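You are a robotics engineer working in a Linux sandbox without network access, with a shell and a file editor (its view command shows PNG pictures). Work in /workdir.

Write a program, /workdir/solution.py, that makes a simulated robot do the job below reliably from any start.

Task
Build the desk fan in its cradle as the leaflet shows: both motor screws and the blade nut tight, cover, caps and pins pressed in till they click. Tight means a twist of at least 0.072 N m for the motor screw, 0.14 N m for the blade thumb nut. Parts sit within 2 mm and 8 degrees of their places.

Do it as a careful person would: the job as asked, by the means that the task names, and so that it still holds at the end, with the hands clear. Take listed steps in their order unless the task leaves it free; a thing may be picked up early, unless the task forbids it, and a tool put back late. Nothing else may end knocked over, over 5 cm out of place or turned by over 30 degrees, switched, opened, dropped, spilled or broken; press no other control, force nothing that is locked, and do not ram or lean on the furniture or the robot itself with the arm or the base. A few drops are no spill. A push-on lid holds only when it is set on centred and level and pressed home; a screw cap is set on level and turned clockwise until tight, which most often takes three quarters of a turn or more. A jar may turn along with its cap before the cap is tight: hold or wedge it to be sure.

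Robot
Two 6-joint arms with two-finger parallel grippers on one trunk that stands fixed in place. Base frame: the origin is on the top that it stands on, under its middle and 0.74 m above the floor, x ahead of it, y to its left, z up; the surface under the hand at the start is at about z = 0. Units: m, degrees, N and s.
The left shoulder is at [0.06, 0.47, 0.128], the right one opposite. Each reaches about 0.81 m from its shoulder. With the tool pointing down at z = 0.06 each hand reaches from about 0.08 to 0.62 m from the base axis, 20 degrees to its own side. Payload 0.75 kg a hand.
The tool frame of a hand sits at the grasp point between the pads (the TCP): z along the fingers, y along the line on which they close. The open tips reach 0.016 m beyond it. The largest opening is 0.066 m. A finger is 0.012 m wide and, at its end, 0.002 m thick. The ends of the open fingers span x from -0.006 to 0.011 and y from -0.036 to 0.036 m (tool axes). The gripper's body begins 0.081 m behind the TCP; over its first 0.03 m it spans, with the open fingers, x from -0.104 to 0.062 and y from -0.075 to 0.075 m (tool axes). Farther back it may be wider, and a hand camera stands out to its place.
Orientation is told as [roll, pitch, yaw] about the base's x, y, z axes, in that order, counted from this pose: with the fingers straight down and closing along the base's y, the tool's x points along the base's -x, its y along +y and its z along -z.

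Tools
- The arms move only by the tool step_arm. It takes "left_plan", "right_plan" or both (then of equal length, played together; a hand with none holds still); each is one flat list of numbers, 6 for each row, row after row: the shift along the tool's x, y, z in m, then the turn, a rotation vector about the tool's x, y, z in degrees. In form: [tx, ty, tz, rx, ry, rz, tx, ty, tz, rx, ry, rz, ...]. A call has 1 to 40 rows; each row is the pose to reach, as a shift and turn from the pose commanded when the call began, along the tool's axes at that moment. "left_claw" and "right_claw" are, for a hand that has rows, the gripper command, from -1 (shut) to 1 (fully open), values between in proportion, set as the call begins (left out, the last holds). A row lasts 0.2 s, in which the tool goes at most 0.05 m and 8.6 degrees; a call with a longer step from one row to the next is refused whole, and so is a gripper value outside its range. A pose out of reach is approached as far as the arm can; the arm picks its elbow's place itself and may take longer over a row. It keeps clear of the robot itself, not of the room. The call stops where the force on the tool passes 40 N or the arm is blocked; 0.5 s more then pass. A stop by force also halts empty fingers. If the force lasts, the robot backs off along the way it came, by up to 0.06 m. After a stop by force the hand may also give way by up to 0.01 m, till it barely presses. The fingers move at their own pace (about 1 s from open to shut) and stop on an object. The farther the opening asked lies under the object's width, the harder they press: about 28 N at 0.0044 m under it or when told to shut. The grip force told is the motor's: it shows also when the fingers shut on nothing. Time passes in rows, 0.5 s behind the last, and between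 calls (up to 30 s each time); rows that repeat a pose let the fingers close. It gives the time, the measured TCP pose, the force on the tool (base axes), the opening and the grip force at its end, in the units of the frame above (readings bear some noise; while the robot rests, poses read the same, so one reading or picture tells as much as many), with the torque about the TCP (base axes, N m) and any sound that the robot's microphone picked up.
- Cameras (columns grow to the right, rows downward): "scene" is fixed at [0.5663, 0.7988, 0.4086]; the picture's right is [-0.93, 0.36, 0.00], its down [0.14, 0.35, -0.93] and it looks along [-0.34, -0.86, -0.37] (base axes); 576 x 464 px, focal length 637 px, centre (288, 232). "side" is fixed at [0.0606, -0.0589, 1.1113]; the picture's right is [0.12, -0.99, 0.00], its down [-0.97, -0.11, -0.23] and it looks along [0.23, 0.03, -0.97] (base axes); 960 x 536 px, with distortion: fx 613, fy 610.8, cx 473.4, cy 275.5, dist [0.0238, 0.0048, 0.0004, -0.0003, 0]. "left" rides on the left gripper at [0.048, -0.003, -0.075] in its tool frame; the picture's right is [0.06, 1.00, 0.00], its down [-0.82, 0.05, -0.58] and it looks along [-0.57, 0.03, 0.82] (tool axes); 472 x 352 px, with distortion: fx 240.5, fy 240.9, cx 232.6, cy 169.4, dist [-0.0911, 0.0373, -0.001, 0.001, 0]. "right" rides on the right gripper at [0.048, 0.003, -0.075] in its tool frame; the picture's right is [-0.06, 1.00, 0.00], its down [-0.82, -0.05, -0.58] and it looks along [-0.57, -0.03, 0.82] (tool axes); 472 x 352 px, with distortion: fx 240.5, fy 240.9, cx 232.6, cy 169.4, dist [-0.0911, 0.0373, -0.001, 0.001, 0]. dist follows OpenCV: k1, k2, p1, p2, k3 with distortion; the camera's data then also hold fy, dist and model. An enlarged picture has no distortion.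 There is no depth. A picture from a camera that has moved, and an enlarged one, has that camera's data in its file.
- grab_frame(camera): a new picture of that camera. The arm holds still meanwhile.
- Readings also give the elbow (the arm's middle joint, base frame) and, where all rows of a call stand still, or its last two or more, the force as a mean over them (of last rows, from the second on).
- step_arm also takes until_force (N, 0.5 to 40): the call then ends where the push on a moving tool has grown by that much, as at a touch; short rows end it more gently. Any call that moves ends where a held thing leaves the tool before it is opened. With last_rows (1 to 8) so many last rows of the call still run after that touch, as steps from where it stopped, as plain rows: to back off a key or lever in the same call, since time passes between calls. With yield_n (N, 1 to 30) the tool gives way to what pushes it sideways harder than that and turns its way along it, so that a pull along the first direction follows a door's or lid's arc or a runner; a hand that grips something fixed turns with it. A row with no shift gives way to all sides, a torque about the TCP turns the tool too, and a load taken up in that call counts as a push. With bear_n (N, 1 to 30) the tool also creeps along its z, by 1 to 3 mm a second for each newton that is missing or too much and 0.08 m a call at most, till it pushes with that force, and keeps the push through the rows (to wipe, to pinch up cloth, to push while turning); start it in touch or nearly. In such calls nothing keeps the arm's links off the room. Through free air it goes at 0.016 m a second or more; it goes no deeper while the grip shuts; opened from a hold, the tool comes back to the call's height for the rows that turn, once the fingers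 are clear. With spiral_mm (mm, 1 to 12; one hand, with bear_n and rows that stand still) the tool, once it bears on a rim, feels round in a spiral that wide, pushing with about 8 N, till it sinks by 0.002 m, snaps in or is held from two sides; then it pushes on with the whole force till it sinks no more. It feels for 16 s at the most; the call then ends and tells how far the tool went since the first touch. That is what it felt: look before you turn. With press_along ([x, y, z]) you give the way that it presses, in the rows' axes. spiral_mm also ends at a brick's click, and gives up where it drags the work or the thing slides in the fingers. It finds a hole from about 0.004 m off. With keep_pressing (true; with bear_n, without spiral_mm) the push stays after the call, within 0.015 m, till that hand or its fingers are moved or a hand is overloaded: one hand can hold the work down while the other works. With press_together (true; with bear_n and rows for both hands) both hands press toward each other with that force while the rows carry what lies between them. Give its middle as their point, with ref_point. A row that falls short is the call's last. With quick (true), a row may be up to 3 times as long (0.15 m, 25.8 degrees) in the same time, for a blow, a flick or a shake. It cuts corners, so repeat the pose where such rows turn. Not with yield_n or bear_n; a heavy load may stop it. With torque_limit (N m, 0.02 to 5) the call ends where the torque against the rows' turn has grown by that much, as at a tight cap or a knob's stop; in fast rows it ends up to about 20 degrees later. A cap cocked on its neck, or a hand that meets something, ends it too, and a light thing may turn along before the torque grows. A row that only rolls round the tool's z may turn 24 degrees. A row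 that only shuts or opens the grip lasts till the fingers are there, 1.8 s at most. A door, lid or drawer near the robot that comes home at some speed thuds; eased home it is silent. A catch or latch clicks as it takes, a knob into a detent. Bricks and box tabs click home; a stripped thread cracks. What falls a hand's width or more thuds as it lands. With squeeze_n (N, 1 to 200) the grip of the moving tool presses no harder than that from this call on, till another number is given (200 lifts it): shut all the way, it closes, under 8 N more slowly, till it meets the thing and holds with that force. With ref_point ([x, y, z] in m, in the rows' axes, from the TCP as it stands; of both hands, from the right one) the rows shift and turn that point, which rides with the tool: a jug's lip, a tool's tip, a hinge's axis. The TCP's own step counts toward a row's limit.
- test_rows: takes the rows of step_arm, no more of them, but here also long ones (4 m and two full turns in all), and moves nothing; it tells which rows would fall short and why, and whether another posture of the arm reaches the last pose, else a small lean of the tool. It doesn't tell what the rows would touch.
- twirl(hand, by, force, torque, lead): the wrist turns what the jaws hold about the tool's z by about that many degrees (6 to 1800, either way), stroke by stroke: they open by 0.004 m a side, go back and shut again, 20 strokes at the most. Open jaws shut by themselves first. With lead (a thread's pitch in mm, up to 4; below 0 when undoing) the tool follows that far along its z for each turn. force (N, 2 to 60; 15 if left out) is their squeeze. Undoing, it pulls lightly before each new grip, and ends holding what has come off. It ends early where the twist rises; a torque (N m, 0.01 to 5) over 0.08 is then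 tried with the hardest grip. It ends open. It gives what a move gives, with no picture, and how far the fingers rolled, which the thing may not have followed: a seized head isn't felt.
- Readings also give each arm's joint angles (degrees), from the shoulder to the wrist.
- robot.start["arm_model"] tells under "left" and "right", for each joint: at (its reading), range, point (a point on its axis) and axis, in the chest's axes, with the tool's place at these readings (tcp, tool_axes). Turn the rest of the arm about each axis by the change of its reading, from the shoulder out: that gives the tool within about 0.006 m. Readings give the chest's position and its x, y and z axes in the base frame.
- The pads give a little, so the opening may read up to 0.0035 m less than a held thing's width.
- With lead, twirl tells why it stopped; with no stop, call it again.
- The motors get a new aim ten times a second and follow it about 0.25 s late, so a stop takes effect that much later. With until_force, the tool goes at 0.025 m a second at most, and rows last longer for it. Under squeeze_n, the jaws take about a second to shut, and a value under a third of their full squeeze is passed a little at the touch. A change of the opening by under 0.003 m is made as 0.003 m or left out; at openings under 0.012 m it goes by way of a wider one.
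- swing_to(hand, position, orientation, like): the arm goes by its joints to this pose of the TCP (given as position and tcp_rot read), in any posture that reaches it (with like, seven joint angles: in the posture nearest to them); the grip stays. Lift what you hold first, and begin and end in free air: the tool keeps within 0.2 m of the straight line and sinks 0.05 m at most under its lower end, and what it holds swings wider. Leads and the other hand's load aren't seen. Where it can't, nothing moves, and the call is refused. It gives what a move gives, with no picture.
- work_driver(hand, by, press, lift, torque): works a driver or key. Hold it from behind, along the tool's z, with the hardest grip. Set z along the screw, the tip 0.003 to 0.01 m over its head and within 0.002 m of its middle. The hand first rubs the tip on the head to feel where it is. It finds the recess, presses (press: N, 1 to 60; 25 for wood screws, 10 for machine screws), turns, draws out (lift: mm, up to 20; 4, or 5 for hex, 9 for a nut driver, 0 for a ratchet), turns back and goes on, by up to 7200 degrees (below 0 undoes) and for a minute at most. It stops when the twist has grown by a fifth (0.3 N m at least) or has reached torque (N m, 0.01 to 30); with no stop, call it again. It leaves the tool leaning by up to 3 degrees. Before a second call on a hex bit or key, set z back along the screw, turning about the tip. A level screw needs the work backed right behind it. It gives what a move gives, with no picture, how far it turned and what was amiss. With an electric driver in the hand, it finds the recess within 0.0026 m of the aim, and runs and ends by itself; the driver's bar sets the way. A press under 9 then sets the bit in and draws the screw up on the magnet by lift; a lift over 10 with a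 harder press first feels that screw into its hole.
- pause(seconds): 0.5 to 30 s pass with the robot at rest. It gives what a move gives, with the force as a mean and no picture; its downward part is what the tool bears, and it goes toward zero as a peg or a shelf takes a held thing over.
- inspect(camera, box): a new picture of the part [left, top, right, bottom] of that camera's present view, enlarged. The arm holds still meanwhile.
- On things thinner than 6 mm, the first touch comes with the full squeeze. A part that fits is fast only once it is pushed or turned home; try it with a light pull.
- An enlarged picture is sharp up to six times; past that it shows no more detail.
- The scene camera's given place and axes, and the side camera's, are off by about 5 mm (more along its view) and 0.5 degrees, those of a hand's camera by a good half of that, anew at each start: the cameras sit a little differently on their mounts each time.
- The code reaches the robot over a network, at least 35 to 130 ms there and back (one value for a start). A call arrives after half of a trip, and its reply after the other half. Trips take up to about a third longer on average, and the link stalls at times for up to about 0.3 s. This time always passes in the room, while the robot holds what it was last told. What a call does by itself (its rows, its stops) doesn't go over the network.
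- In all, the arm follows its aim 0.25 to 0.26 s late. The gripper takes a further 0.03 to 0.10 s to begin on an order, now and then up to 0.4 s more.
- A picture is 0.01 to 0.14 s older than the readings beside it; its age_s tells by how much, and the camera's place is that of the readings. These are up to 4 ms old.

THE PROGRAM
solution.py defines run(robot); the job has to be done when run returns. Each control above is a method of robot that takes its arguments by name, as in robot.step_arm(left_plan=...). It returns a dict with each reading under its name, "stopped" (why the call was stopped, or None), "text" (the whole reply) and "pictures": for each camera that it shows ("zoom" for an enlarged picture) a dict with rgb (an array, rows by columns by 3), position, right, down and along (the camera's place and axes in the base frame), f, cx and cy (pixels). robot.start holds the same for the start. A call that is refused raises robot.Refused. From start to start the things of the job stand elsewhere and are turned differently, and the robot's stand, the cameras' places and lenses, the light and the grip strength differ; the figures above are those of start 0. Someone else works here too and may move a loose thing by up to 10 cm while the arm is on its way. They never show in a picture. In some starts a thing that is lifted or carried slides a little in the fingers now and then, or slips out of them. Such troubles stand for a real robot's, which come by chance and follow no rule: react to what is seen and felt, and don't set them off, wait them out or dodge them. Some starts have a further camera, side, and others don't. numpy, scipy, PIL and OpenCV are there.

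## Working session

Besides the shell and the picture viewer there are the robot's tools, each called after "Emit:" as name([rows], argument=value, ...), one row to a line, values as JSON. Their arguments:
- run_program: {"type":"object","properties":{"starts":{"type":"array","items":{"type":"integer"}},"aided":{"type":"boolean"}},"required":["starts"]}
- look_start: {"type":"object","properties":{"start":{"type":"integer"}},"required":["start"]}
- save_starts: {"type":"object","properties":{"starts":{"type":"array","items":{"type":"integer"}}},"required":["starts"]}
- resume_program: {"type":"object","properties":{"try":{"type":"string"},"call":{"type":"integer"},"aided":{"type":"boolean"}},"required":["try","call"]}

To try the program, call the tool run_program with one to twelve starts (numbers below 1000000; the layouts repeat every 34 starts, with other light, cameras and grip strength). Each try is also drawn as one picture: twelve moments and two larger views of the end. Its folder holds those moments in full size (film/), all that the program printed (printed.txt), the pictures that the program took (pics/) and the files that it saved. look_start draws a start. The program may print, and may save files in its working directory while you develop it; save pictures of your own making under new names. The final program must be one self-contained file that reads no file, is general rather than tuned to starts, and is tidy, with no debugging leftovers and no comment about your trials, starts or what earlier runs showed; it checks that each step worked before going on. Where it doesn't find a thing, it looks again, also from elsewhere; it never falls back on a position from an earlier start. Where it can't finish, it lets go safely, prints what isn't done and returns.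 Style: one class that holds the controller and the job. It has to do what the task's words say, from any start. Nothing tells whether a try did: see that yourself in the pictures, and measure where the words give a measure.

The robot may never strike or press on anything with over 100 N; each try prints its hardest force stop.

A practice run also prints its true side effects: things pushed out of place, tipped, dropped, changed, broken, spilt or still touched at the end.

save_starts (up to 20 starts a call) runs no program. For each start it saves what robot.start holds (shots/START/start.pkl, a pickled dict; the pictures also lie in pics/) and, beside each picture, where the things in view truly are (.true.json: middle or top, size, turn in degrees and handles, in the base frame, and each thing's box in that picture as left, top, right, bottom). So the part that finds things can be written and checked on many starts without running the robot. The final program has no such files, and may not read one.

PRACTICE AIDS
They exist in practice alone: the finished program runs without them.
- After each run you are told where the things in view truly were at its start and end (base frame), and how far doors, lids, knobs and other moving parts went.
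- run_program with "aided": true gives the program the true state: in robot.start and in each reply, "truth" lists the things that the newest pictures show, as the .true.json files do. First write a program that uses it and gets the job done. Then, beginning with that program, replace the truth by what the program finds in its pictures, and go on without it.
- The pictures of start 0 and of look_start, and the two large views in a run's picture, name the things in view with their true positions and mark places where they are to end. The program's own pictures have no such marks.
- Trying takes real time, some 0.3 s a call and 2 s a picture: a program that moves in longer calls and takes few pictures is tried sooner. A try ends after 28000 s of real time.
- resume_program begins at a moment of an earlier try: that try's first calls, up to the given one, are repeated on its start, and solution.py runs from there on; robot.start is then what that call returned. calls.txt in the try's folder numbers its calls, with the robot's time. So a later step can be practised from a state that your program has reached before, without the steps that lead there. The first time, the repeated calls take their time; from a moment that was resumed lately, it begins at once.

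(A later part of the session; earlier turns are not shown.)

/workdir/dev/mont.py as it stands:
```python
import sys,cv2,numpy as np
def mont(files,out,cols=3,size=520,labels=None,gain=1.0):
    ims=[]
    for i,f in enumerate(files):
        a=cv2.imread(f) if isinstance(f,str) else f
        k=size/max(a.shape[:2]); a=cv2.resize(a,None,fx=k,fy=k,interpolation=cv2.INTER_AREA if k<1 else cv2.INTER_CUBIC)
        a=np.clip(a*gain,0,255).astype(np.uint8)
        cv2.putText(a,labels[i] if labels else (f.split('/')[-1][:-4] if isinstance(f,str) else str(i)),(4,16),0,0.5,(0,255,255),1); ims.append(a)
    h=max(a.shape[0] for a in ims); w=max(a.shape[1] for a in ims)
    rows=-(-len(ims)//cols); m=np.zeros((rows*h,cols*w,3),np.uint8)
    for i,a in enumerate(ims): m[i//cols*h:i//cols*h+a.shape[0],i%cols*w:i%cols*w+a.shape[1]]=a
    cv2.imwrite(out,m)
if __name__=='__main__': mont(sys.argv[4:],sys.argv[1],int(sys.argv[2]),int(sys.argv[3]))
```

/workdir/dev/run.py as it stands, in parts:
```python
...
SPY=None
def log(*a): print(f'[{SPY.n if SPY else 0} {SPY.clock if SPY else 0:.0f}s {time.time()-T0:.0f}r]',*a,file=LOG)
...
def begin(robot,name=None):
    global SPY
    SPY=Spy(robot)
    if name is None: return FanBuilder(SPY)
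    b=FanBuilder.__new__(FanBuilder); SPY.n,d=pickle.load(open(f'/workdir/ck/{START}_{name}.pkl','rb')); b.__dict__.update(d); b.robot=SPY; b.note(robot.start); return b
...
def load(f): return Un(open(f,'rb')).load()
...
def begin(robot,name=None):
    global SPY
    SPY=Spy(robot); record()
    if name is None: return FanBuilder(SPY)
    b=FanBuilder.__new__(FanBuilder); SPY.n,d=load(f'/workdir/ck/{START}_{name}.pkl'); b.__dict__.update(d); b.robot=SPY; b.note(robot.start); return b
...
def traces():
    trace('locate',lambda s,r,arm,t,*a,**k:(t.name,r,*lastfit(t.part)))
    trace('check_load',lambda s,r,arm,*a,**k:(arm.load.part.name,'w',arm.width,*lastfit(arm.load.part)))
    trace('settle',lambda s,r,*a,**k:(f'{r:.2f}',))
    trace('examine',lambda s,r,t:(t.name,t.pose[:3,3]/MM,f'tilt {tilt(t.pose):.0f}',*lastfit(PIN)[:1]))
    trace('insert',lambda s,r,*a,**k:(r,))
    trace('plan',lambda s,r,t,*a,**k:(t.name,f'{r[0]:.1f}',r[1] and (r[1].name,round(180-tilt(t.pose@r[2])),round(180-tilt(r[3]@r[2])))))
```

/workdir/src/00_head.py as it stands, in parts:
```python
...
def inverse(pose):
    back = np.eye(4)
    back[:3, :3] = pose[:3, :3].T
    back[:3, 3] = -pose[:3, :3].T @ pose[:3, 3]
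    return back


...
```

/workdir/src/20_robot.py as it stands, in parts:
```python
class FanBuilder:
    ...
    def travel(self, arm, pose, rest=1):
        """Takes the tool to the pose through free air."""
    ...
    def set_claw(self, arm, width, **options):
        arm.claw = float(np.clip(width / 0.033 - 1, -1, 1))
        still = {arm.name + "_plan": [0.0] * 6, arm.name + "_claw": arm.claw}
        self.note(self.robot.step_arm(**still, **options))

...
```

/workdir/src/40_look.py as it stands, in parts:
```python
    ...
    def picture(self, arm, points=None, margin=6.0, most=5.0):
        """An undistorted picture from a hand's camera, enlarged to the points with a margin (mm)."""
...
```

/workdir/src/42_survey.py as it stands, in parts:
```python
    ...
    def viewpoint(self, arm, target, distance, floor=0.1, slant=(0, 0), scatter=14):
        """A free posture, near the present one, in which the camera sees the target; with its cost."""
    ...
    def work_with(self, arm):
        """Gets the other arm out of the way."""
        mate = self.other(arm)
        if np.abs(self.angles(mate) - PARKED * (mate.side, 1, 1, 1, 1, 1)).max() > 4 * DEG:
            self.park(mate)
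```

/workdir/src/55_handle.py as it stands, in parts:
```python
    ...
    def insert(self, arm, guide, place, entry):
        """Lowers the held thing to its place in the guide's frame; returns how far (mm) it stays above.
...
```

```bash
cd /workdir; cat dev/run.py dev/ol.py dev/see.py dev/lg; cat solution.py; ls exp data ck
```

```text
"""development runner: builds the program from src/, logs, checkpoints"""
import sys,os,glob,pickle,traceback,time
sys.path.insert(0,'/workdir/dev')
SRC=''.join(open(f).read() for f in sorted(glob.glob('/workdir/src/*.py')))
open('fan_built.py','w').write(SRC) if os.getcwd().startswith('/workdir/runs') else None
import linecache; linecache.cache['fan']=(len(SRC),None,SRC.splitlines(True),'fan')
exec(compile(SRC,'fan','exec'),globals())
np.set_printoptions(precision=2,suppress=True,linewidth=160)
RUN=os.path.basename(os.getcwd()); START=int(RUN.split('start')[-1].split('_')[0]) if 'start' in RUN else None
LOG=open('log.txt','w',buffering=1) if START is not None else sys.stdout
T0=time.time()
class Spy:
    def __init__(s,robot): s.r=robot; s.n=0; s.start=robot.start; s.Refused=robot.Refused; s.clock=robot.start.get('clock',0); s.truth=robot.start.get('truth')
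    def __getattr__(s,k):
        f=getattr(s.r,k)
        def g(**a):
            out=f(**a); s.n+=1; s.clock=out.get('clock',s.clock)
            if out.get('truth') is not None: s.truth=out['truth']
            if out.get('stopped'): log('STOPPED',k,out['stopped'])
            for l in out.get('text','').split('\n'):
                if 'sound' in l or 'heard' in l or 'short' in l: log('TEXT',l)
            return out
        return g
SPY=None
def log(*a): print(f'[{SPY.n if SPY else 0} {SPY.clock if SPY else 0:.0f}s {time.time()-T0:.0f}r]',*a,file=LOG)
def checkpoint(b,name):
    b.note(b.robot.pause(seconds=.5))
    d={k:v for k,v in b.__dict__.items() if k!='robot'}
    pickle.dump((SPY.n,d),open(f'/workdir/ck/{START}_{name}.pkl','wb')); log('CHECKPOINT',name,SPY.n); print('ck',name,RUN,SPY.n)
def begin(robot,name=None):
    global SPY
    SPY=Spy(robot)
    if name is None: return FanBuilder(SPY)
    b=FanBuilder.__new__(FanBuilder); SPY.n,d=pickle.load(open(f'/workdir/ck/{START}_{name}.pkl','rb')); b.__dict__.update(d); b.robot=SPY; b.note(robot.start); return b
def guarded(fn):
    def run(robot):
        try: fn(robot)
        except Exception:
            t=traceback.format_exc(); log(t); print('\n'.join(l for l in t.split('\n') if not set(l)<=set(' ^~'))[-700:])
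    return run
# ---- parts survive pickling by name; pictures and fits are recorded
PARTS={v.name:v for v in list(globals().values()) if isinstance(v,SimpleNamespace) and hasattr(v,'closings')}
MODELS={**{n:p.model for n,p in PARTS.items()},'cradle':CRADLE}
class Pk(pickle.Pickler):
    def persistent_id(s,o):
        if isinstance(o,SimpleNamespace):
            if hasattr(o,'closings'): return ('p',o.name)
            if hasattr(o,'relief'): return ('m',next(n for n,m in MODELS.items() if m is o))
class Un(pickle.Unpickler):
    def persistent_load(s,k): return PARTS[k[1]] if k[0]=='p' else MODELS[k[1]]
def dump(o,f):
    with open(f,'wb') as h: Pk(h).dump(o)
def load(f): return Un(open(f,'rb')).load()
def checkpoint(b,name):
    b.note(b.robot.pause(seconds=.5))
    dump((SPY.n,{k:v for k,v in b.__dict__.items() if k!='robot'}),f'/workdir/ck/{START}_{name}.pkl'); log('CHECKPOINT',name,SPY.n); print('ck',name,RUN,SPY.n)
def begin(robot,name=None):
    global SPY
    SPY=Spy(robot); record()
    if name is None: return FanBuilder(SPY)
    b=FanBuilder.__new__(FanBuilder); SPY.n,d=load(f'/workdir/ck/{START}_{name}.pkl'); b.__dict__.update(d); b.robot=SPY; b.note(robot.start); return b
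def P6(X): return step_of(X)/UNITS
def mname(m): return next((n for n,x in MODELS.items() if x is m),'?')
RECENT=[]
def flush(keep=0):
    while len(RECENT)>keep:
        p=RECENT.pop(0); q=SimpleNamespace(**p.__dict__); q.image=cv2.imencode('.jpg',np.clip(p.image+.5,0,255).astype(np.uint8),[1,97,cv2.IMWRITE_JPEG_SAMPLING_FACTOR,cv2.IMWRITE_JPEG_SAMPLING_FACTOR_444])[1]; q.slopes=None
        dump(q,f'p/{p.n:04d}.pkl')
def record():
    os.makedirs('p',exist_ok=True); snap,fit=FanBuilder.snap,FanBuilder.fit
    def snap2(s,*a,**k):
        p=snap(s,*a,**k); p.n=SPY.n; p.fits={}; RECENT.append(p); flush(30); return p
    def fit2(s,model,pictures,guess,slack,reach,screens=(),prior=None,**k):
        r=fit(s,model,pictures,guess,slack,reach,screens,prior,**k); n=mname(model)
        for p in pictures:
            if hasattr(p,'fits') and (n not in p.fits or r.count>p.fits[n][0].count): p.fits[n]=(r,list(screens),guess if prior is None else prior)
        return r
    FanBuilder.snap,FanBuilder.fit=snap2,fit2
def trace(name,show):
    f=getattr(FanBuilder,name)
    def g(s,*a,**k):
        r=f(s,*a,**k); log(name,*show(s,r,*a,**k)); return r
    setattr(FanBuilder,name,g)
def lastfit(part):
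    r=RECENT[-1].fits.get(part.name); return (f'share {r[0].share:.2f} n {r[0].count:.0f} moved',P6(inverse(r[2])@r[0].pose)) if r else ('nofit',)
def guarded(fn):
    def run(robot):
        try: fn(robot)
        except Exception:
            t=traceback.format_exc(); log(t); print('\n'.join(l for l in t.split('\n') if not set(l)<=set(' ^~'))[-700:])
        flush()
    return run
def things_from_truth(b):
    from truths import truth
    K=dict(housing=HOUSING,eared=MOTOR,screw=SCREW,rotor=ROTOR,nut=NUT,pack=BATTERY,board=BOARD,cover=COVER,wheel=WHEEL,guard=GUARD,pin=PIN,hub=HUB); b.things=[]
    for t in truth(START)[0]:
        P=next((p for k,p in K.items() if k in t['name']),None)
        if P is PIN: b.add_thing(P,lying(*t['w'][:2],t['yaw'],t['w'][2])@turn(y=80)@shift(z=-.016))
        elif P: b.add_thing(P,lying(*t['w'][:2],t['yaw'],.021*(P is SCREW)))
def traces():
    trace('locate',lambda s,r,arm,t,*a,**k:(t.name,r,*lastfit(t.part)))
    trace('check_load',lambda s,r,arm,*a,**k:(arm.load.part.name,'w',arm.width,*lastfit(arm.load.part)))
    trace('settle',lambda s,r,*a,**k:(f'{r:.2f}',))
    trace('examine',lambda s,r,t:(t.name,t.pose[:3,3]/MM,f'tilt {tilt(t.pose):.0f}',*lastfit(PIN)[:1]))
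    trace('insert',lambda s,r,*a,**k:(r,))
    trace('plan',lambda s,r,t,*a,**k:(t.name,f'{r[0]:.1f}',r[1] and (r[1].name,round(180-tilt(t.pose@r[2])),round(180-tilt(r[3]@r[2])))))
"""offline helpers for the world-frame code"""
import sys; sys.path.insert(0,'/workdir/dev')
import run
from run import *
from mont import mont
from scipy.spatial import cKDTree
import inspect as _i
B=FanBuilder.__new__(FanBuilder)
def ck(name):
    b=FanBuilder.__new__(FanBuilder); b.__dict__.update(pickle.load(open(f'/workdir/ck/{name}.pkl','rb'))[1]); return b
def defaults(fn): return {k:v.default for k,v in _i.signature(fn).parameters.items()}
def overlay(p,items,scale=1,gain=1.0,crop=None,screens=(),rad=14):
    im=cv2.resize(np.clip(p.image*gain,0,255).astype(np.uint8)[:,:,::-1],None,fx=scale,fy=scale,interpolation=cv2.INTER_CUBIC).copy(); al=[]
    for m,X in items:
        P,D,W=B.edges(m,X,p,screens)
        if not len(P): continue
        u,n,s=B.outline(p,X,P,D); o,c=B.match(p,u,n,W,np.maximum(0.7e-3*s,1.5)); al.append(u)
        for a,oo,cc,ss in zip(u,o,c,s):
            ok=cc>2.5 and abs(oo)<3*np.hypot(.25,.08e-3*ss)
            cv2.circle(im,tuple(np.round(((a+.5)*scale-.5)*16).astype(int)),rad,(255,0,255) if ok else (0,0,255) if cc>2.5 else (0,255,255),-1,cv2.LINE_AA,4)
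    if crop is not None and al:
        u=np.vstack(al)*scale; lo=np.maximum(u.min(0)-crop,0).astype(int); hi=(u.max(0)+crop).astype(int); im=im[lo[1]:hi[1],lo[0]:hi[0]]
    return im.copy()
def rgb(p,gain=1): return np.clip(p.image*gain,0,255).astype(np.uint8)[:,:,::-1].copy()
def refine(fn,par,free,views,reach=(1.5,1.0,0.7,0.5,0.5),slack=(30,30,30,8,8,8),sig=2.0):
    """views: list of [pictures, pose]; fits the parameters named in free together with the poses"""
    par=dict(par); p0=np.array([par[k] for k in free],float)
    for rc in reach:
        m=fn(**par); ms=[fn(**dict(par,**{k:par[k]+1e-3})) for k in free]
        H=np.eye(len(free))/sig**2; g=(p0-[par[k] for k in free])/sig**2
        for v in views:
            r=B.fit(m,v[0],v[1],slack,rc); v[1]=r.pose; v[2:]=[r]
            A=[];b=[];w=[]
            for p in v[0]:
                P,D,W=B.edges(m,v[1],p)
                if not len(P): continue
                u,n,s=B.outline(p,v[1],P,D); o,c=B.match(p,u,n,W,np.maximum(rc*1e-3*s,1.5))
                cols=[]
                for m2 in ms:
                    P2,_,_=B.edges(m2,v[1],p); d,i=cKDTree(P2).query(P)
                    u2=B.project(p,apply(v[1],P2[i]))[0]; cols.append(np.where(d<2e-5,((u2-u)*n).sum(1)/s*1e6,0))
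                for k in range(6):
                    e=np.zeros(6); e[k]=1e-6; u2=B.project(p,apply(v[1]@motion(e),P))[0]; cols.append(((u2-u)*n).sum(1)/s*1e6)
                A.append(np.array(cols).T); b.append(o/s*1e3); nz=np.hypot(.25/s*1e3,.08)
                w.append(np.clip((c-1)/4,0,1)*np.clip(1-(o/s*1e3/np.maximum(rc,4*nz))**2,0,1)**2/(3*nz)**2)
            if not A: continue
            A=np.vstack(A);b=np.concatenate(b);w=np.concatenate(w); N=A.T@(A*w[:,None]); r=A.T@(w*b); k=len(free)
            N[k:,k:]+=np.diag(1/(np.array(slack)*np.r_[1,1,1,[17.45]*3])**2)
            S=N[:k,k:]@np.linalg.inv(N[k:,k:]); H+=N[:k,:k]-S@N[k:,:k]; g=g+r[:k]-S@r[k:]
        d=np.linalg.solve(H,g)
        for k,x in zip(free,d): par[k]+=float(x)
    sd=np.sqrt(np.diag(np.linalg.inv(H)))
    print(', '.join(f'{k}={par[k]:.2f}({s:.2f})' for k,s in zip(free,sd)),'| share',[round(float(v[2].share),2) for v in views])
    return par
def unpack(p): p.image=p.image.astype(np.float32); return p
def closeups(name,starts=(0,5)):
    return [(t,unpack(p)) for S in starts for t,p in pickle.load(open(f'/workdir/data/close{S}.pkl','rb')) if name in t['name']]
def survey(S): return [unpack(p) for p in pickle.load(open(f'/workdir/data/sv{S}.pkl','rb'))]
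def rect(p,X,z,xr,yr,s=0.15,grid=10,gain=1.0):
    xs=np.arange(xr[0],xr[1],s); ys=np.arange(yr[1],yr[0],-s)
    G=np.stack(np.meshgrid(xs,ys),-1); P=np.concatenate([G,np.full(G.shape[:2]+(1,),z)],-1)/1000
    u=B.project(p,apply(X,P))[0].astype(np.float32)
    im=np.clip(cv2.remap(p.image,u,None,cv2.INTER_CUBIC)[:,:,::-1]*gain,0,255).astype(np.uint8).copy(); o=im.copy()
    if grid:
        for x in np.arange(np.ceil(xr[0]/grid)*grid,xr[1],grid):
            i=int(round((x-xr[0])/s)); cv2.line(o,(i,0),(i,len(ys)),(0,0,255),1); [cv2.putText(m,'%g'%x,(i+2,len(ys)-4),0,0.4,(0,255,255)) for m in(im,o)]
        for y in np.arange(np.ceil(yr[0]/grid)*grid,yr[1],grid):
            i=int(round((yr[1]-y)/s)); cv2.line(o,(0,i),(len(xs),i),(0,0,255),1); [cv2.putText(m,'%g'%y,(2,i-2),0,0.4,(0,255,255)) for m in(im,o)]
    return cv2.addWeighted(im,0.75,o,0.25,0)
def ray(p,u):
    C=inverse(p.view); return C[:3,3],unit(C[:3,:3]@np.r_[(np.array(u)-p.centre)/p.f,1])
def tri(*obs):
    A=np.zeros((3,3)); b=np.zeros(3)
    for p,u in obs:
        o,d=ray(p,u); M=np.eye(3)-np.outer(d,d); A+=M; b+=M@o
    return np.linalg.solve(A,b)
def bp(p,u,z):
    o,d=ray(p,u); return o+d*(z-o[2])/d[2]
def ck(name):
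    b=FanBuilder.__new__(FanBuilder); b.__dict__.update(load(f'/workdir/ck/{name}.pkl')[1]); return b
def rundir(r=None): return sorted(glob.glob(f'/workdir/runs/{r or ""}*'))[-1]
def pic(n,r=None):
    p=load(f'{rundir(r)}/p/{int(n):04d}.pkl'); p.image=cv2.imdecode(p.image,1).astype(np.float32); return p
def shown(p,gain=1.2,raw=False):
    im=rgb(p,gain)
    if not raw:
        for n,(r,sc,g) in p.fits.items():
            o=overlay(p,[(MODELS[n],r.pose)],gain=gain,screens=sc,rad=28); m=(o!=rgb(p,gain)).any(2); im[m]=o[m]
    return im
"""see.py RUN cols size n1 n2 a-b ... : montage of recorded pictures with their fits (suffix r: raw)"""
from ol import *
r=sys.argv[1] if sys.argv[1]!='.' else None; N=sorted(int(f[:-4]) for f in os.listdir(rundir(r)+'/p')); ims=[];L=[]
for a in sys.argv[4:]:
    raw=a.endswith('r'); a=a.rstrip('r'); lo,hi=map(int,a.split('-')) if '-' in a else (int(a),)*2
    for n in N:
        if lo<=n<=hi: p=pic(n,r); ims.append(shown(p,raw=raw)); L.append(f'{n} '+' '.join(f'{k} {v[0].share:.2f}' for k,v in p.fits.items()))
mont(ims,'/workdir/v/a.png',int(sys.argv[2]),int(sys.argv[3]),L)
#!/bin/bash
cat $(ls -d /workdir/runs/* | tail -1)/log.txt | grep -v '^ *[~^]*$' | tail -${1:-80}
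def run(robot):
    r=robot.step_arm(left_plan=[0]*6,right_plan=[0]*6,left_claw=-1,right_claw=-1)
    r=robot.pause(seconds=1)
    open('/workdir/data/grip.txt','a').write(f"{__import__('os').getcwd()[-8:]} {r['left_finger_force']} {r['right_finger_force']}\n")
ck:
0_cal.pkl
17_cal.pkl
5_cal.pkl
5_clear.pkl
5_housing.pkl
5_motor.pkl
5_nearly.pkl
5_over_screw.pkl
5_screw_free.pkl
5_screw_in.pkl
5_seat.pkl
5_stalled.pkl
5_turned.pkl

data:
batt_a.pkl
batt_a.png
batt_b.pkl
batt_b.png
board_a.pkl
board_a.png
board_b.pkl
board_b.png
cal0.pkl
cal17.pkl
cal3.pkl
cal4.pkl
calfit0.pkl
calfit17.pkl
calfit3.pkl
calfit4.pkl
close0.pkl
close5.pkl
cover_a.pkl
cover_a.png
cover_b.pkl
cover_b.png
drv.pkl
drv.png
f0_left_-0.7.pkl
f0_left_-0.7.png
f0_left_0.pkl
f0_left_0.png
f0_left_1.pkl
f0_left_1.png
f0_right_-0.7.pkl
f0_right_-0.7.png
f0_right_0.pkl
f0_right_0.png
f0_right_1.pkl
f0_right_1.png
f17_left_-0.7.pkl
f17_left_-0.7.png
f17_left_0.pkl
f17_left_0.png
f17_left_1.pkl
f17_left_1.png
f17_right_-0.7.pkl
f17_right_-0.7.png
f17_right_0.pkl
f17_right_0.png
f17_right_1.pkl
f17_right_1.png
f3_left_-0.7.pkl
f3_left_-0.7.png
f3_left_0.pkl
f3_left_0.png
f3_left_1.pkl
f3_left_1.png
f3_right_-0.7.pkl
f3_right_-0.7.png
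f3_right_0.pkl
f3_right_0.png
f3_right_1.pkl
f3_right_1.png
f4_left_-0.7.pkl
f4_left_-0.7.png
f4_left_0.pkl
f4_left_0.png
f4_left_1.pkl
f4_left_1.png
f4_right_-0.7.pkl
f4_right_-0.7.png
f4_right_0.pkl
f4_right_0.png
f4_right_1.pkl
f4_right_1.png
fing_left_-0.5.pkl
fing_left_-0.5.png
fing_left_-0.8.pkl
fing_left_-0.8.png
fing_left_-1.pkl
fing_left_-1.png
fing_left_0.5.pkl
fing_left_0.5.png
fing_left_0.pkl
fing_left_0.png
fing_left_1.pkl
fing_left_1.png
fing_right_-0.5.pkl
fing_right_-0.5.png
fing_right_-0.8.pkl
fing_right_-0.8.png
fing_right_-1.pkl
fing_right_-1.png
fing_right_0.5.pkl
fing_right_0.5.png
fing_right_0.pkl
fing_right_0.png
fing_right_1.pkl
fing_right_1.png
fric0.pkl
fric4.pkl
grip-111_-1.pkl
grip-111_-1.png
grip-111_0.pkl
grip-111_0.png
grip-111_1.pkl
grip-111_1.png
grip-21_-1.pkl
grip-21_-1.png
grip-21_1.pkl
grip-21_1.png
grip.txt
guard_a.pkl
guard_a.png
guard_b.pkl
guard_b.png
hcap_a.pkl
hcap_a.png
hcap_b.pkl
hcap_b.png
hous_a.pkl
hous_a.png
hous_b.pkl
hous_b.png
leaf.pkl
leaf.png
mid.pkl
mid.png
motor_a.pkl
motor_a.png
motor_b.pkl
motor_b.png
nut_a.pkl
nut_a.png
nut_b.pkl
nut_b.png
pin_a.pkl
pin_a.png
rack_a.pkl
rack_a.png
rotor_a.pkl
rotor_a.png
rotor_b.pkl
rotor_b.png
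screw_a.pkl
screw_a.png
side0.pkl
side0.png
sv0.pkl
sv5.pkl
wcap_a.pkl
wcap_a.png
wcap_b.pkl
wcap_b.png

exp:
__pycache__
c4.py
c5.py
cal1.py
cal2.py
cal3.py
fr1.py
fr2.py
fr3.py
m1.py
m2.py
m3.py
t1.py
t2.py
t3.py
t4.py
v1.py
v2.py
```

View /workdir/data/leaf.png

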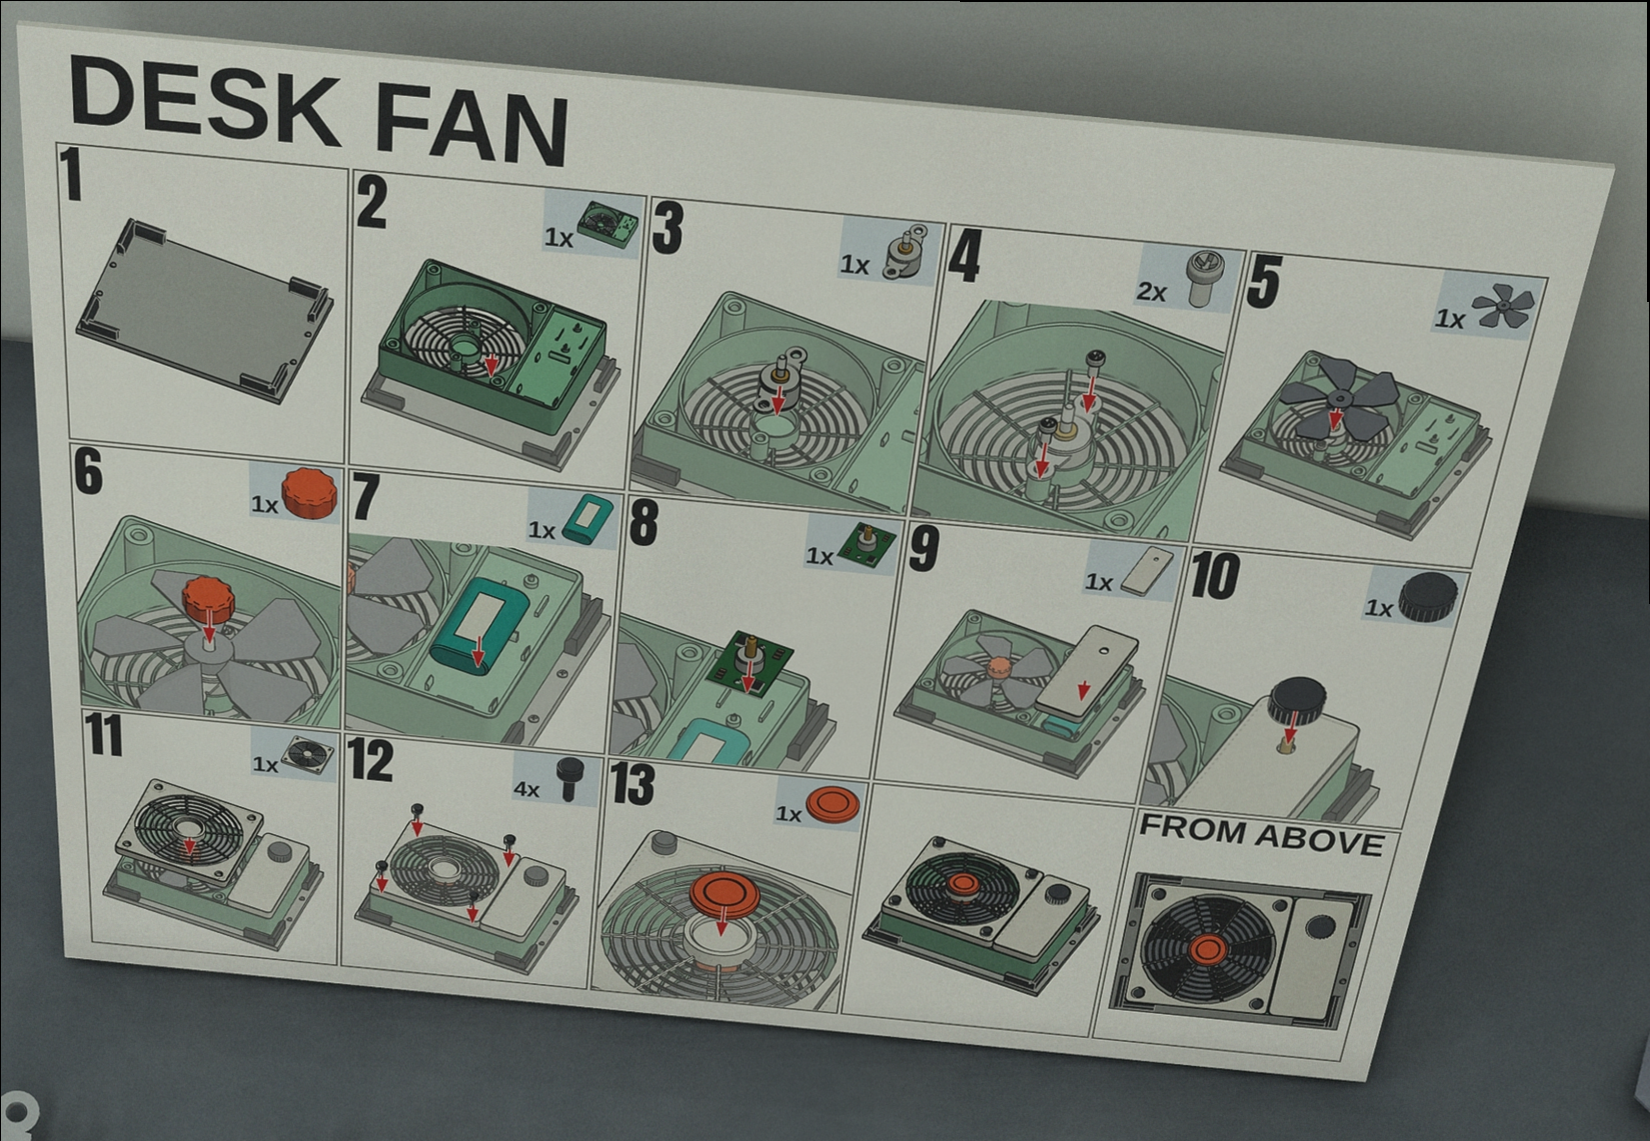

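View /workdir/data/drv.png

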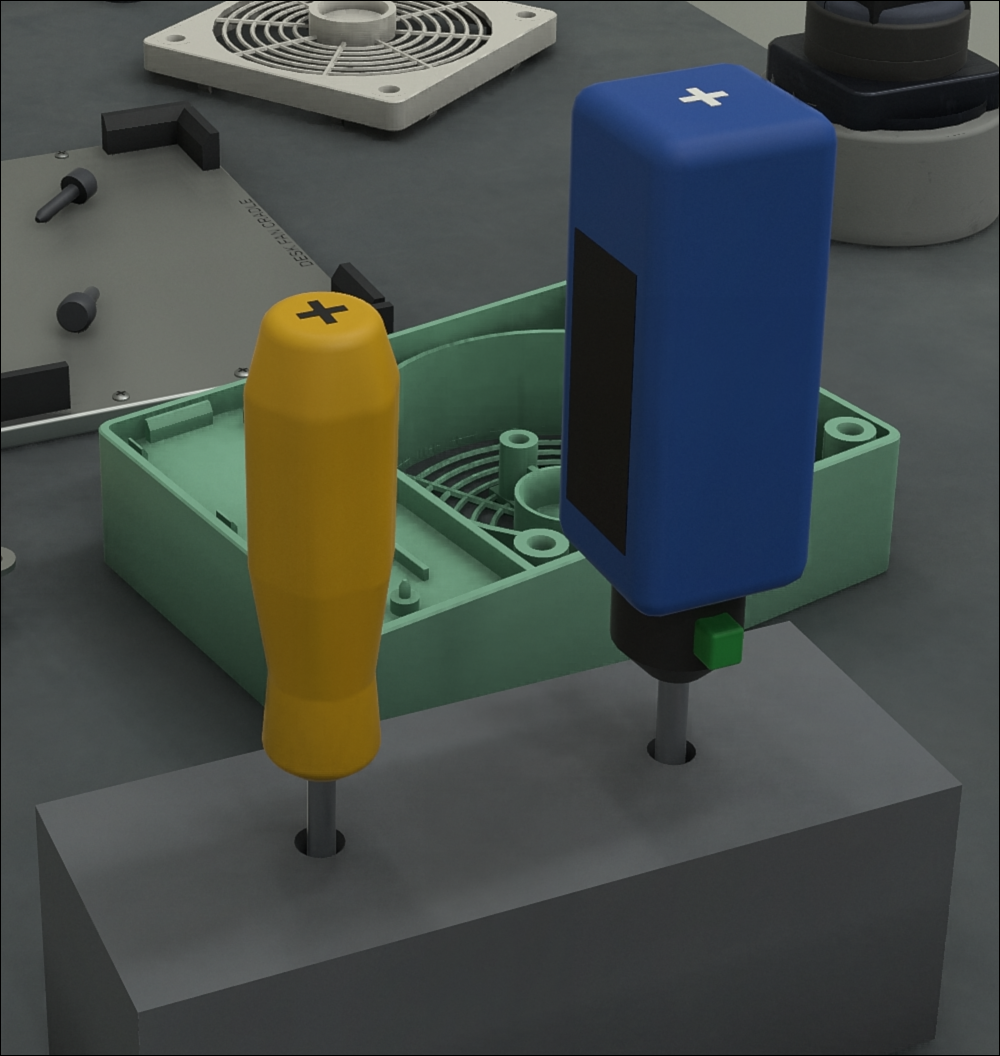

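View /workdir/start0/pics/000_scene.png

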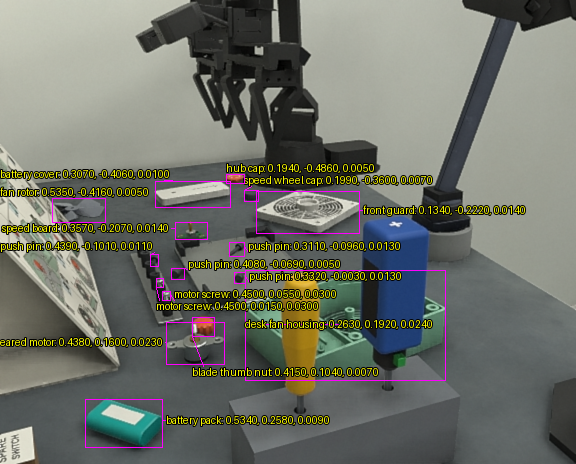

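```bash
cd /workdir; cat dev/truths.py dev/mont.py; ls shots | head -30; ls shots/5 shots/5/pics; grep -l -i driver -r shots/*/pics/*.true.json | head -3; python3 - <<'E'
import json,glob
seen=set()
for f in sorted(glob.glob('/workdir/shots/*/pics/*.true.json')):
    d=json.load(open(f))
    L=d if isinstance(d,list) else d.get('things',d)
    for t in L:
        if isinstance(t,dict) and t['name'] not in seen:
            seen.add(t['name']); print(f[15:],t)
E
```

```text
import json,glob,numpy as np
def truth(S):
    out={}
    for f in glob.glob(f'/workdir/shots/{S%34}/pics/*.true.json'):
        for t in json.load(open(f))['things']: out[(t['name'],tuple(t['centre']))]=t
    T=list(out.values()); scr=[t for t in T if t['name']=='motor screw']
    off=np.array([scr[0]['centre'][0]-.133,max(t['centre'][1] for t in scr)-.1,0])
    if len(scr)==1 and off[1]<-.06: off[1]+=.04
    for t in T: t['w']=np.array(t['centre'])-off
    return T,off
import sys,cv2,numpy as np
def mont(files,out,cols=3,size=520,labels=None,gain=1.0):
    ims=[]
    for i,f in enumerate(files):
        a=cv2.imread(f) if isinstance(f,str) else f
        k=size/max(a.shape[:2]); a=cv2.resize(a,None,fx=k,fy=k,interpolation=cv2.INTER_AREA if k<1 else cv2.INTER_CUBIC)
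        a=np.clip(a*gain,0,255).astype(np.uint8)
        cv2.putText(a,labels[i] if labels else (f.split('/')[-1][:-4] if isinstance(f,str) else str(i)),(4,16),0,0.5,(0,255,255),1); ims.append(a)
    h=max(a.shape[0] for a in ims); w=max(a.shape[1] for a in ims)
    rows=-(-len(ims)//cols); m=np.zeros((rows*h,cols*w,3),np.uint8)
    for i,a in enumerate(ims): m[i//cols*h:i//cols*h+a.shape[0],i%cols*w:i%cols*w+a.shape[1]]=a
    cv2.imwrite(out,m)
if __name__=='__main__': mont(sys.argv[4:],sys.argv[1],int(sys.argv[2]),int(sys.argv[3]))
0
1
10
11
12
13
14
15
16
17
18
19
2
20
21
22
23
3
4
5
6
7
8
9
shots/5:
pics
start.pkl

shots/5/pics:
000_left.json
000_left.png
000_left.true.json
000_right.json
000_right.png
000_right.true.json
000_scene.json
000_scene.png
000_scene.true.json
000_side.json
000_side.png
000_side.true.json
shots/1/pics/000_left.true.json
shots/1/pics/000_right.true.json
shots/1/pics/000_scene.true.json
0/pics/000_left.true.json {'name': 'desk fan housing', 'centre': [0.263, 0.192, 0.024], 'size': [0.14, 0.198, 0.047], 'yaw': 101.0, 'tilt': 0, 'foot_top_z': [0.0, 0.047], 'box': [236, -19, 385, 82]}
0/pics/000_left.true.json {'name': 'eared motor', 'centre': [0.438, 0.16, 0.023], 'size': [0.066, 0.028, 0.046], 'yaw': -11.0, 'tilt': 0, 'foot_top_z': [0.0, 0.046], 'box': [241, 99, 264, 141]}
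0/pics/000_left.true.json {'name': 'fan rotor', 'centre': [0.535, -0.416, 0.005], 'size': [0.117, 0.121, 0.01], 'yaw': 44.0, 'tilt': 0, 'foot_top_z': [0.0, 0.01]}
0/pics/000_left.true.json {'name': 'battery pack', 'centre': [0.534, 0.258, 0.009], 'size': [0.066, 0.037, 0.018], 'yaw': 134.0, 'tilt': 0, 'foot_top_z': [0.0, 0.018], 'box': [279, 153, 317, 188]}
0/pics/000_left.true.json {'name': 'speed board', 'centre': [0.357, -0.207, 0.014], 'size': [0.044, 0.034, 0.028], 'yaw': 14.0, 'tilt': 0, 'foot_top_z': [0.0, 0.028]}
0/pics/000_left.true.json {'name': 'front guard', 'centre': [0.134, -0.222, 0.014], 'size': [0.14, 0.14, 0.028], 'yaw': 123.0, 'tilt': 0, 'foot_top_z': [0.0, 0.028]}
0/pics/000_left.true.json {'name': 'motor screw', 'centre': [0.45, 0.055, 0.03], 'size': [0.009, 0.009, 0.017], 'yaw': 0.0, 'tilt': 0, 'foot_top_z': [0.021, 0.038], 'box': [172, 126, 179, 134]}
0/pics/000_left.true.json {'name': 'push pin', 'centre': [0.408, -0.069, 0.005], 'size': [0.013, 0.013, 0.032], 'yaw': 146.0, 'tilt': 80, 'foot_top_z': [-0.004, 0.014], 'box': [72, 79, 98, 99]}
0/pics/000_left.true.json {'name': 'blade thumb nut', 'centre': [0.415, 0.104, 0.007], 'size': [0.026, 0.025, 0.014], 'yaw': -22.0, 'tilt': 0, 'foot_top_z': [0.0, 0.014], 'box': [203, 88, 223, 110]}
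0/pics/000_left.true.json {'name': 'battery cover', 'centre': [0.307, -0.406, 0.01], 'size': [0.14, 0.057, 0.019], 'yaw': 6.0, 'tilt': 0, 'foot_top_z': [0.0, 0.019]}
0/pics/000_left.true.json {'name': 'speed wheel cap', 'centre': [0.199, -0.36, 0.007], 'size': [0.028, 0.026, 0.013], 'yaw': 158.0, 'tilt': 0, 'foot_top_z': [0.0, 0.013]}
0/pics/000_left.true.json {'name': 'hub cap', 'centre': [0.194, -0.486, 0.005], 'size': [0.038, 0.037, 0.011], 'yaw': 43.0, 'tilt': 0, 'foot_top_z': [0.0, 0.011]}
1/pics/000_left.true.json {'name': 'electric cross screwdriver', 'centre': [0.312, 0.379, 0.159], 'size': [0.042, 0.042, 0.134], 'yaw': 0.0, 'tilt': 0, 'foot_top_z': [0.092, 0.226], 'box': [373, 91, 483, 168]}
1/pics/000_left.true.json {'name': 'way bar (green end pushed in: it drives in; red: o', 'centre': [0.312, 0.374, 0.108], 'moves': 'slides', 'axis': [0.0, -1.0, -0.01], 'now': 0.005, 'shut_open': [-0.005, 0.005], 'box': [362, 101, 381, 111]}
```

```bash
cd /workdir; ls runs; ls runs/024_start5; grep -i driver -r runs/024_start5/*.txt | head; tail -3 runs/016_start5/calls.txt | cut -c1-200
```

```text
002_start0
004_start0
005_start0
006_start0
007_start0
008_start0
008_start17
008_start3
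008_start4
009_start0
009_start3
010_start0
011_start0
011_start4
012_start0
012_start17
013_start0
013_start5
014_start5
015_start5
016_start5
017_start5
018_start5
019_start5
020_start5
021_start5
022_start5
023_start5
024_start5
025_start5
026_start0
026_start107
026_start141
026_start39
026_start5
026_start73
calls.txt
fan_built.py
film
film.png
log.txt
p
pics
printed.txt
solution.py
183 331.6 s step_arm
184 331.6 s inspect
185 332.7 s pause
```

```bash
cd /workdir/dev; python3 - <<'E'
import json,glob
from truths import truth
for S in range(24):
    out={}
    for f in glob.glob(f'/workdir/shots/{S}/pics/*.true.json'):
        for t in json.load(open(f))['things']:
            if 'driver' in t['name'] or 'bar' in t['name']: out[t['name']]={k:v for k,v in t.items() if k not in('box',)}
    if out: print(S,list(out.values()))
from mont import mont
import cv2
mont([cv2.imread(f'/workdir/shots/{S}/pics/000_scene.png')[150:,150:] for S in range(24)],'/workdir/v/a.png',6,260,[str(i) for i in range(24)])
E
```

```text
1 [{'name': 'electric cross screwdriver', 'centre': [0.312, 0.379, 0.159], 'size': [0.042, 0.042, 0.134], 'yaw': 0.0, 'tilt': 0, 'foot_top_z': [0.092, 0.226]}, {'name': 'way bar (green end pushed in: it drives in; red: o', 'centre': [0.312, 0.374, 0.108], 'moves': 'slides', 'axis': [0.0, -1.0, -0.01], 'now': 0.005, 'shut_open': [-0.005, 0.005]}]
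2 [{'name': 'electric cross screwdriver', 'centre': [0.312, 0.379, 0.159], 'size': [0.042, 0.042, 0.134], 'yaw': 0.0, 'tilt': 0, 'foot_top_z': [0.092, 0.226]}]
3 [{'name': 'electric cross screwdriver', 'centre': [0.262, 0.379, 0.159], 'size': [0.042, 0.042, 0.134], 'yaw': 0.0, 'tilt': 0, 'foot_top_z': [0.092, 0.226]}]
7 [{'name': 'electric cross screwdriver', 'centre': [0.312, 0.379, 0.159], 'size': [0.042, 0.042, 0.134], 'yaw': 0.0, 'tilt': 0, 'foot_top_z': [0.092, 0.226]}]
8 [{'name': 'electric cross screwdriver', 'centre': [0.312, 0.379, 0.159], 'size': [0.042, 0.042, 0.134], 'yaw': 0.0, 'tilt': 0, 'foot_top_z': [0.092, 0.226]}]
10 [{'name': 'electric cross screwdriver', 'centre': [0.314, 0.383, 0.159], 'size': [0.042, 0.042, 0.134], 'yaw': -9.0, 'tilt': 2, 'foot_top_z': [0.091, 0.227]}]
11 [{'name': 'electric cross screwdriver', 'centre': [0.262, 0.429, 0.159], 'size': [0.042, 0.042, 0.134], 'yaw': 0.0, 'tilt': 0, 'foot_top_z': [0.092, 0.226]}]
13 [{'name': 'electric cross screwdriver', 'centre': [0.312, 0.379, 0.159], 'size': [0.042, 0.042, 0.134], 'yaw': 0.0, 'tilt': 0, 'foot_top_z': [0.092, 0.226]}]
18 [{'name': 'electric cross screwdriver', 'centre': [0.312, 0.379, 0.159], 'size': [0.042, 0.042, 0.134], 'yaw': 0.0, 'tilt': 0, 'foot_top_z': [0.092, 0.226]}]
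22 [{'name': 'electric cross screwdriver', 'centre': [0.312, 0.379, 0.159], 'size': [0.042, 0.042, 0.134], 'yaw': 0.0, 'tilt': 0, 'foot_top_z': [0.092, 0.226]}]
```

View /workdir/v/a.png

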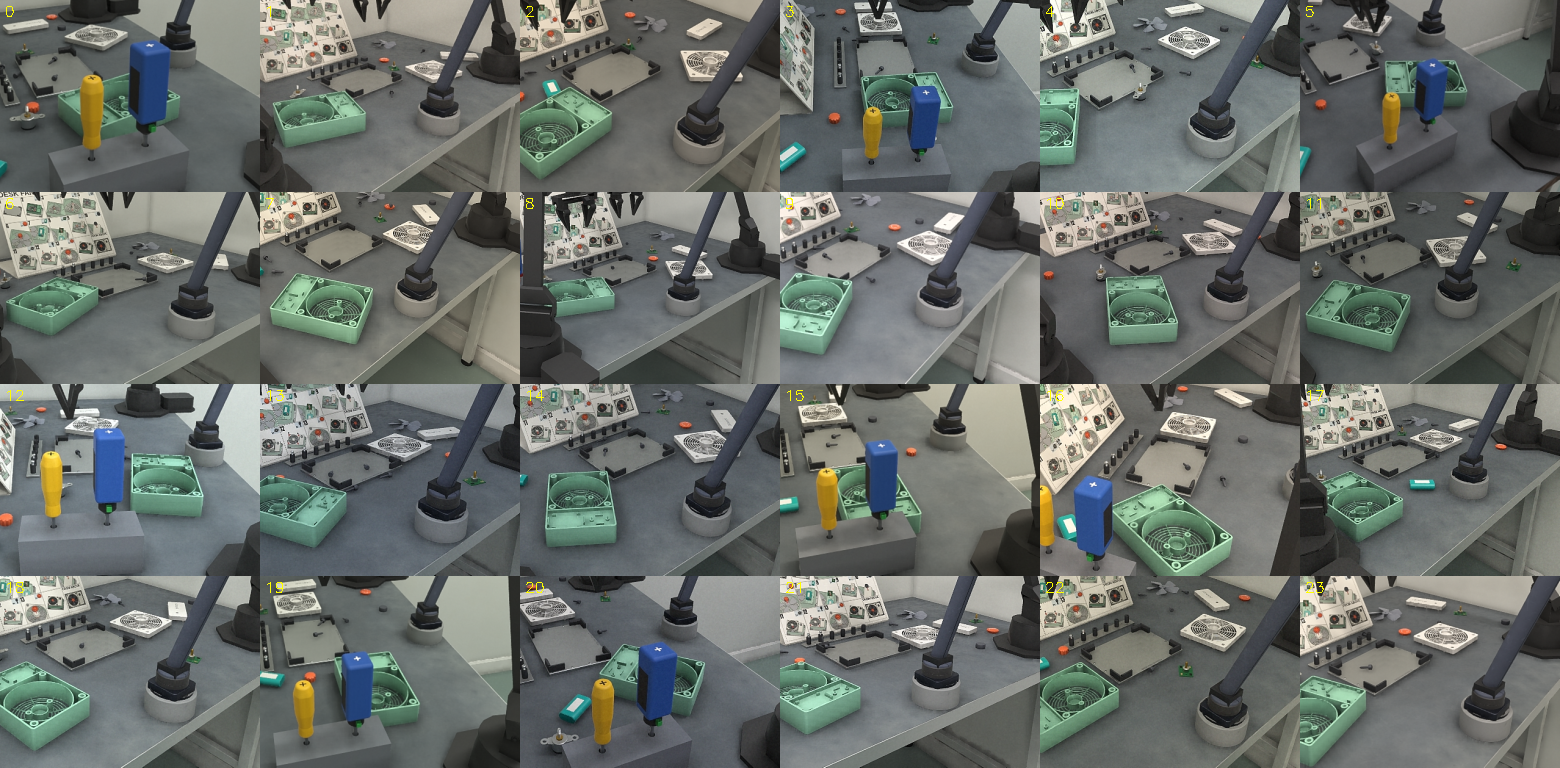

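```bash
cd /workdir; cat > solution.py <<'E'
import sys; sys.path.insert(0,'/workdir/dev')
from run import *
@guarded
def run(robot):
    b=begin(robot,'screw_free'); traces(); arm=b.left
    log([ (a.name,a.base[:3,3]/MM) for a in b.arms])
    b.work_with(arm); b.set_claw(arm,0.066)
    T=np.array([-.0055,.424,.17]); pts=np.array([T+(x,y,z) for x in(-.03,.03) for y in(-.03,.03) for z in(-.11,.06)])
    for slant in ((45,0),(50,45),(50,-45),(10,55),(10,-55),(0,0)):
        c,goal=b.viewpoint(arm,T,0.22,0.12,slant,8); log(slant,c)
        if goal is None: continue
        b.travel(arm,goal,rest=3); p=b.picture(arm,pts,5); log('pic',p.n,inverse(p.view)[:3,3]/MM)
    log([t for t in SPY.truth if 'driver' in t['name'] or 'bar' in t['name']])
E
```

```text
(no output)
```

Emit:
resume_program(try="016_start5", call=185, aided=true)

```text
start 5: the program ran to its end; ended at 373 s after 14 calls; force stops 0; side effects: none; picture: runs/027_start5/film.png
truly, at the start (base frame, m): desk fan housing middle [0.185, 0.204, 0.024], turned 61.0 degrees; eared motor middle [0.203, -0.015, 0.023], turned 95.0 degrees; fan rotor middle [0.533, -0.358, 0.005], turned 110.0 degrees; battery pack middle [0.549, 0.274, 0.009], turned 50.0 degrees; speed board middle [0.397, -0.226, 0.014], turned -54.0 degrees; front guard middle [0.136, -0.197, 0.014], turned -141.0 degrees; motor screw middle [0.45, 0.055, 0.03], turned 0.0 degrees; motor screw middle [0.45, 0.015, 0.03], turned 0.0 degrees; push pin middle [0.272, -0.04, 0.013], turned -72.0 degrees; push pin middle [0.318, -0.262, 0.005], turned -94.0 degrees; push pin middle [0.453, -0.278, 0.005], turned 177.0 degrees; push pin middle [0.327, -0.295, 0.005], turned -84.0 degrees; blade thumb nut middle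 [0.446, 0.133, 0.007], turned 83.0 degrees; battery cover middle [0.208, -0.532, 0.01], turned -120.0 degrees; speed wheel cap middle [0.359, -0.491, 0.007], turned -148.0 degrees; hub cap middle [0.348, -0.405, 0.005], turned -113.0 degrees
truly, at the end (base frame, m): desk fan housing middle [0.316, -0.044, 0.032], turned 0.0 degrees; eared motor middle [0.316, -0.015, 0.034], turned 1.0 degrees; fan rotor middle [0.533, -0.358, 0.005], turned 110.0 degrees; battery pack middle [0.549, 0.274, 0.009], turned 50.0 degrees; speed board middle [0.397, -0.226, 0.014], turned -54.0 degrees; front guard middle [0.136, -0.197, 0.014], turned -141.0 degrees; motor screw middle [0.29, -0.015, 0.032], turned -28.0 degrees; motor screw middle [0.45, 0.015, 0.03], turned 0.0 degrees; push pin middle [0.137, -0.046, 0.005], turned -89.0 degrees; push pin middle [0.318, -0.262, 0.005], turned -94.0 degrees; push pin middle [0.453, -0.278, 0.005], turned 177.0 degrees; push pin middle [0.327, -0.295, 0.005], turned -84.0 degrees; blade thumb nut middle [0.446, 0.133, 0.007], turned 83.0 degrees; battery cover middle [0.208, -0.532, 0.01], turned -120.0 degrees; speed wheel cap middle [0.359, -0.491, 0.007], turned -148.0 degrees; hub cap middle [0.348, -0.405, 0.005], turned -113.0 degrees
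Traceback (most recent call last):
  File "/workdir/dev/run.py", line 88, in run
    try: fn(robot)
  File "solution.py", line 13, in run
    log([t for t in SPY.truth if 'driver' in t['name'] or 'bar' in t['name']])
AttributeError: 'NoneType' object has no attribute 'truth'
```

```bash
cd /workdir/dev; ./lg; python3 see.py . 3 600 0-999r
```

```text
[185 333s 0r] [('left', array([-250.14,  517.53,  128.38])), ('right', array([-265.81, -421.79,  127.79]))]
[186 334s 0r] (45, 0) 0.8413069110293023
[188 338s 2r] pic 188 [-157.46  485.79  327.32]
[188 338s 2r] (50, 45) 0.6772508952568846
[190 342s 3r] pic 190 [-203.3   342.28  265.17]
[190 342s 3r] (50, -45) 1.3700943095673634
[192 351s 7r] pic 192 [-87.46 593.75 247.47]
[192 351s 7r] (10, 55) 1.2869930155762888
[195 361s 11r] pic 195 [-104.36  271.23  288.8 ]
[195 361s 11r] (10, -55) 1.0302784410479477
[197 369s 14r] pic 197 [ 30.53 608.36 290.82]
[197 369s 14r] (0, 0) 1.583810695640202
[199 373s 15r] pic 199 [-46.32 459.45 442.62]
[199 373s 15r] Traceback (most recent call last):
  File "/workdir/dev/run.py", line 88, in run
    try: fn(robot)
  File "solution.py", line 13, in run
    log([t for t in SPY.truth if 'driver' in t['name'] or 'bar' in t['name']])
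AttributeError: 'NoneType' object has no attribute 'truth'
```

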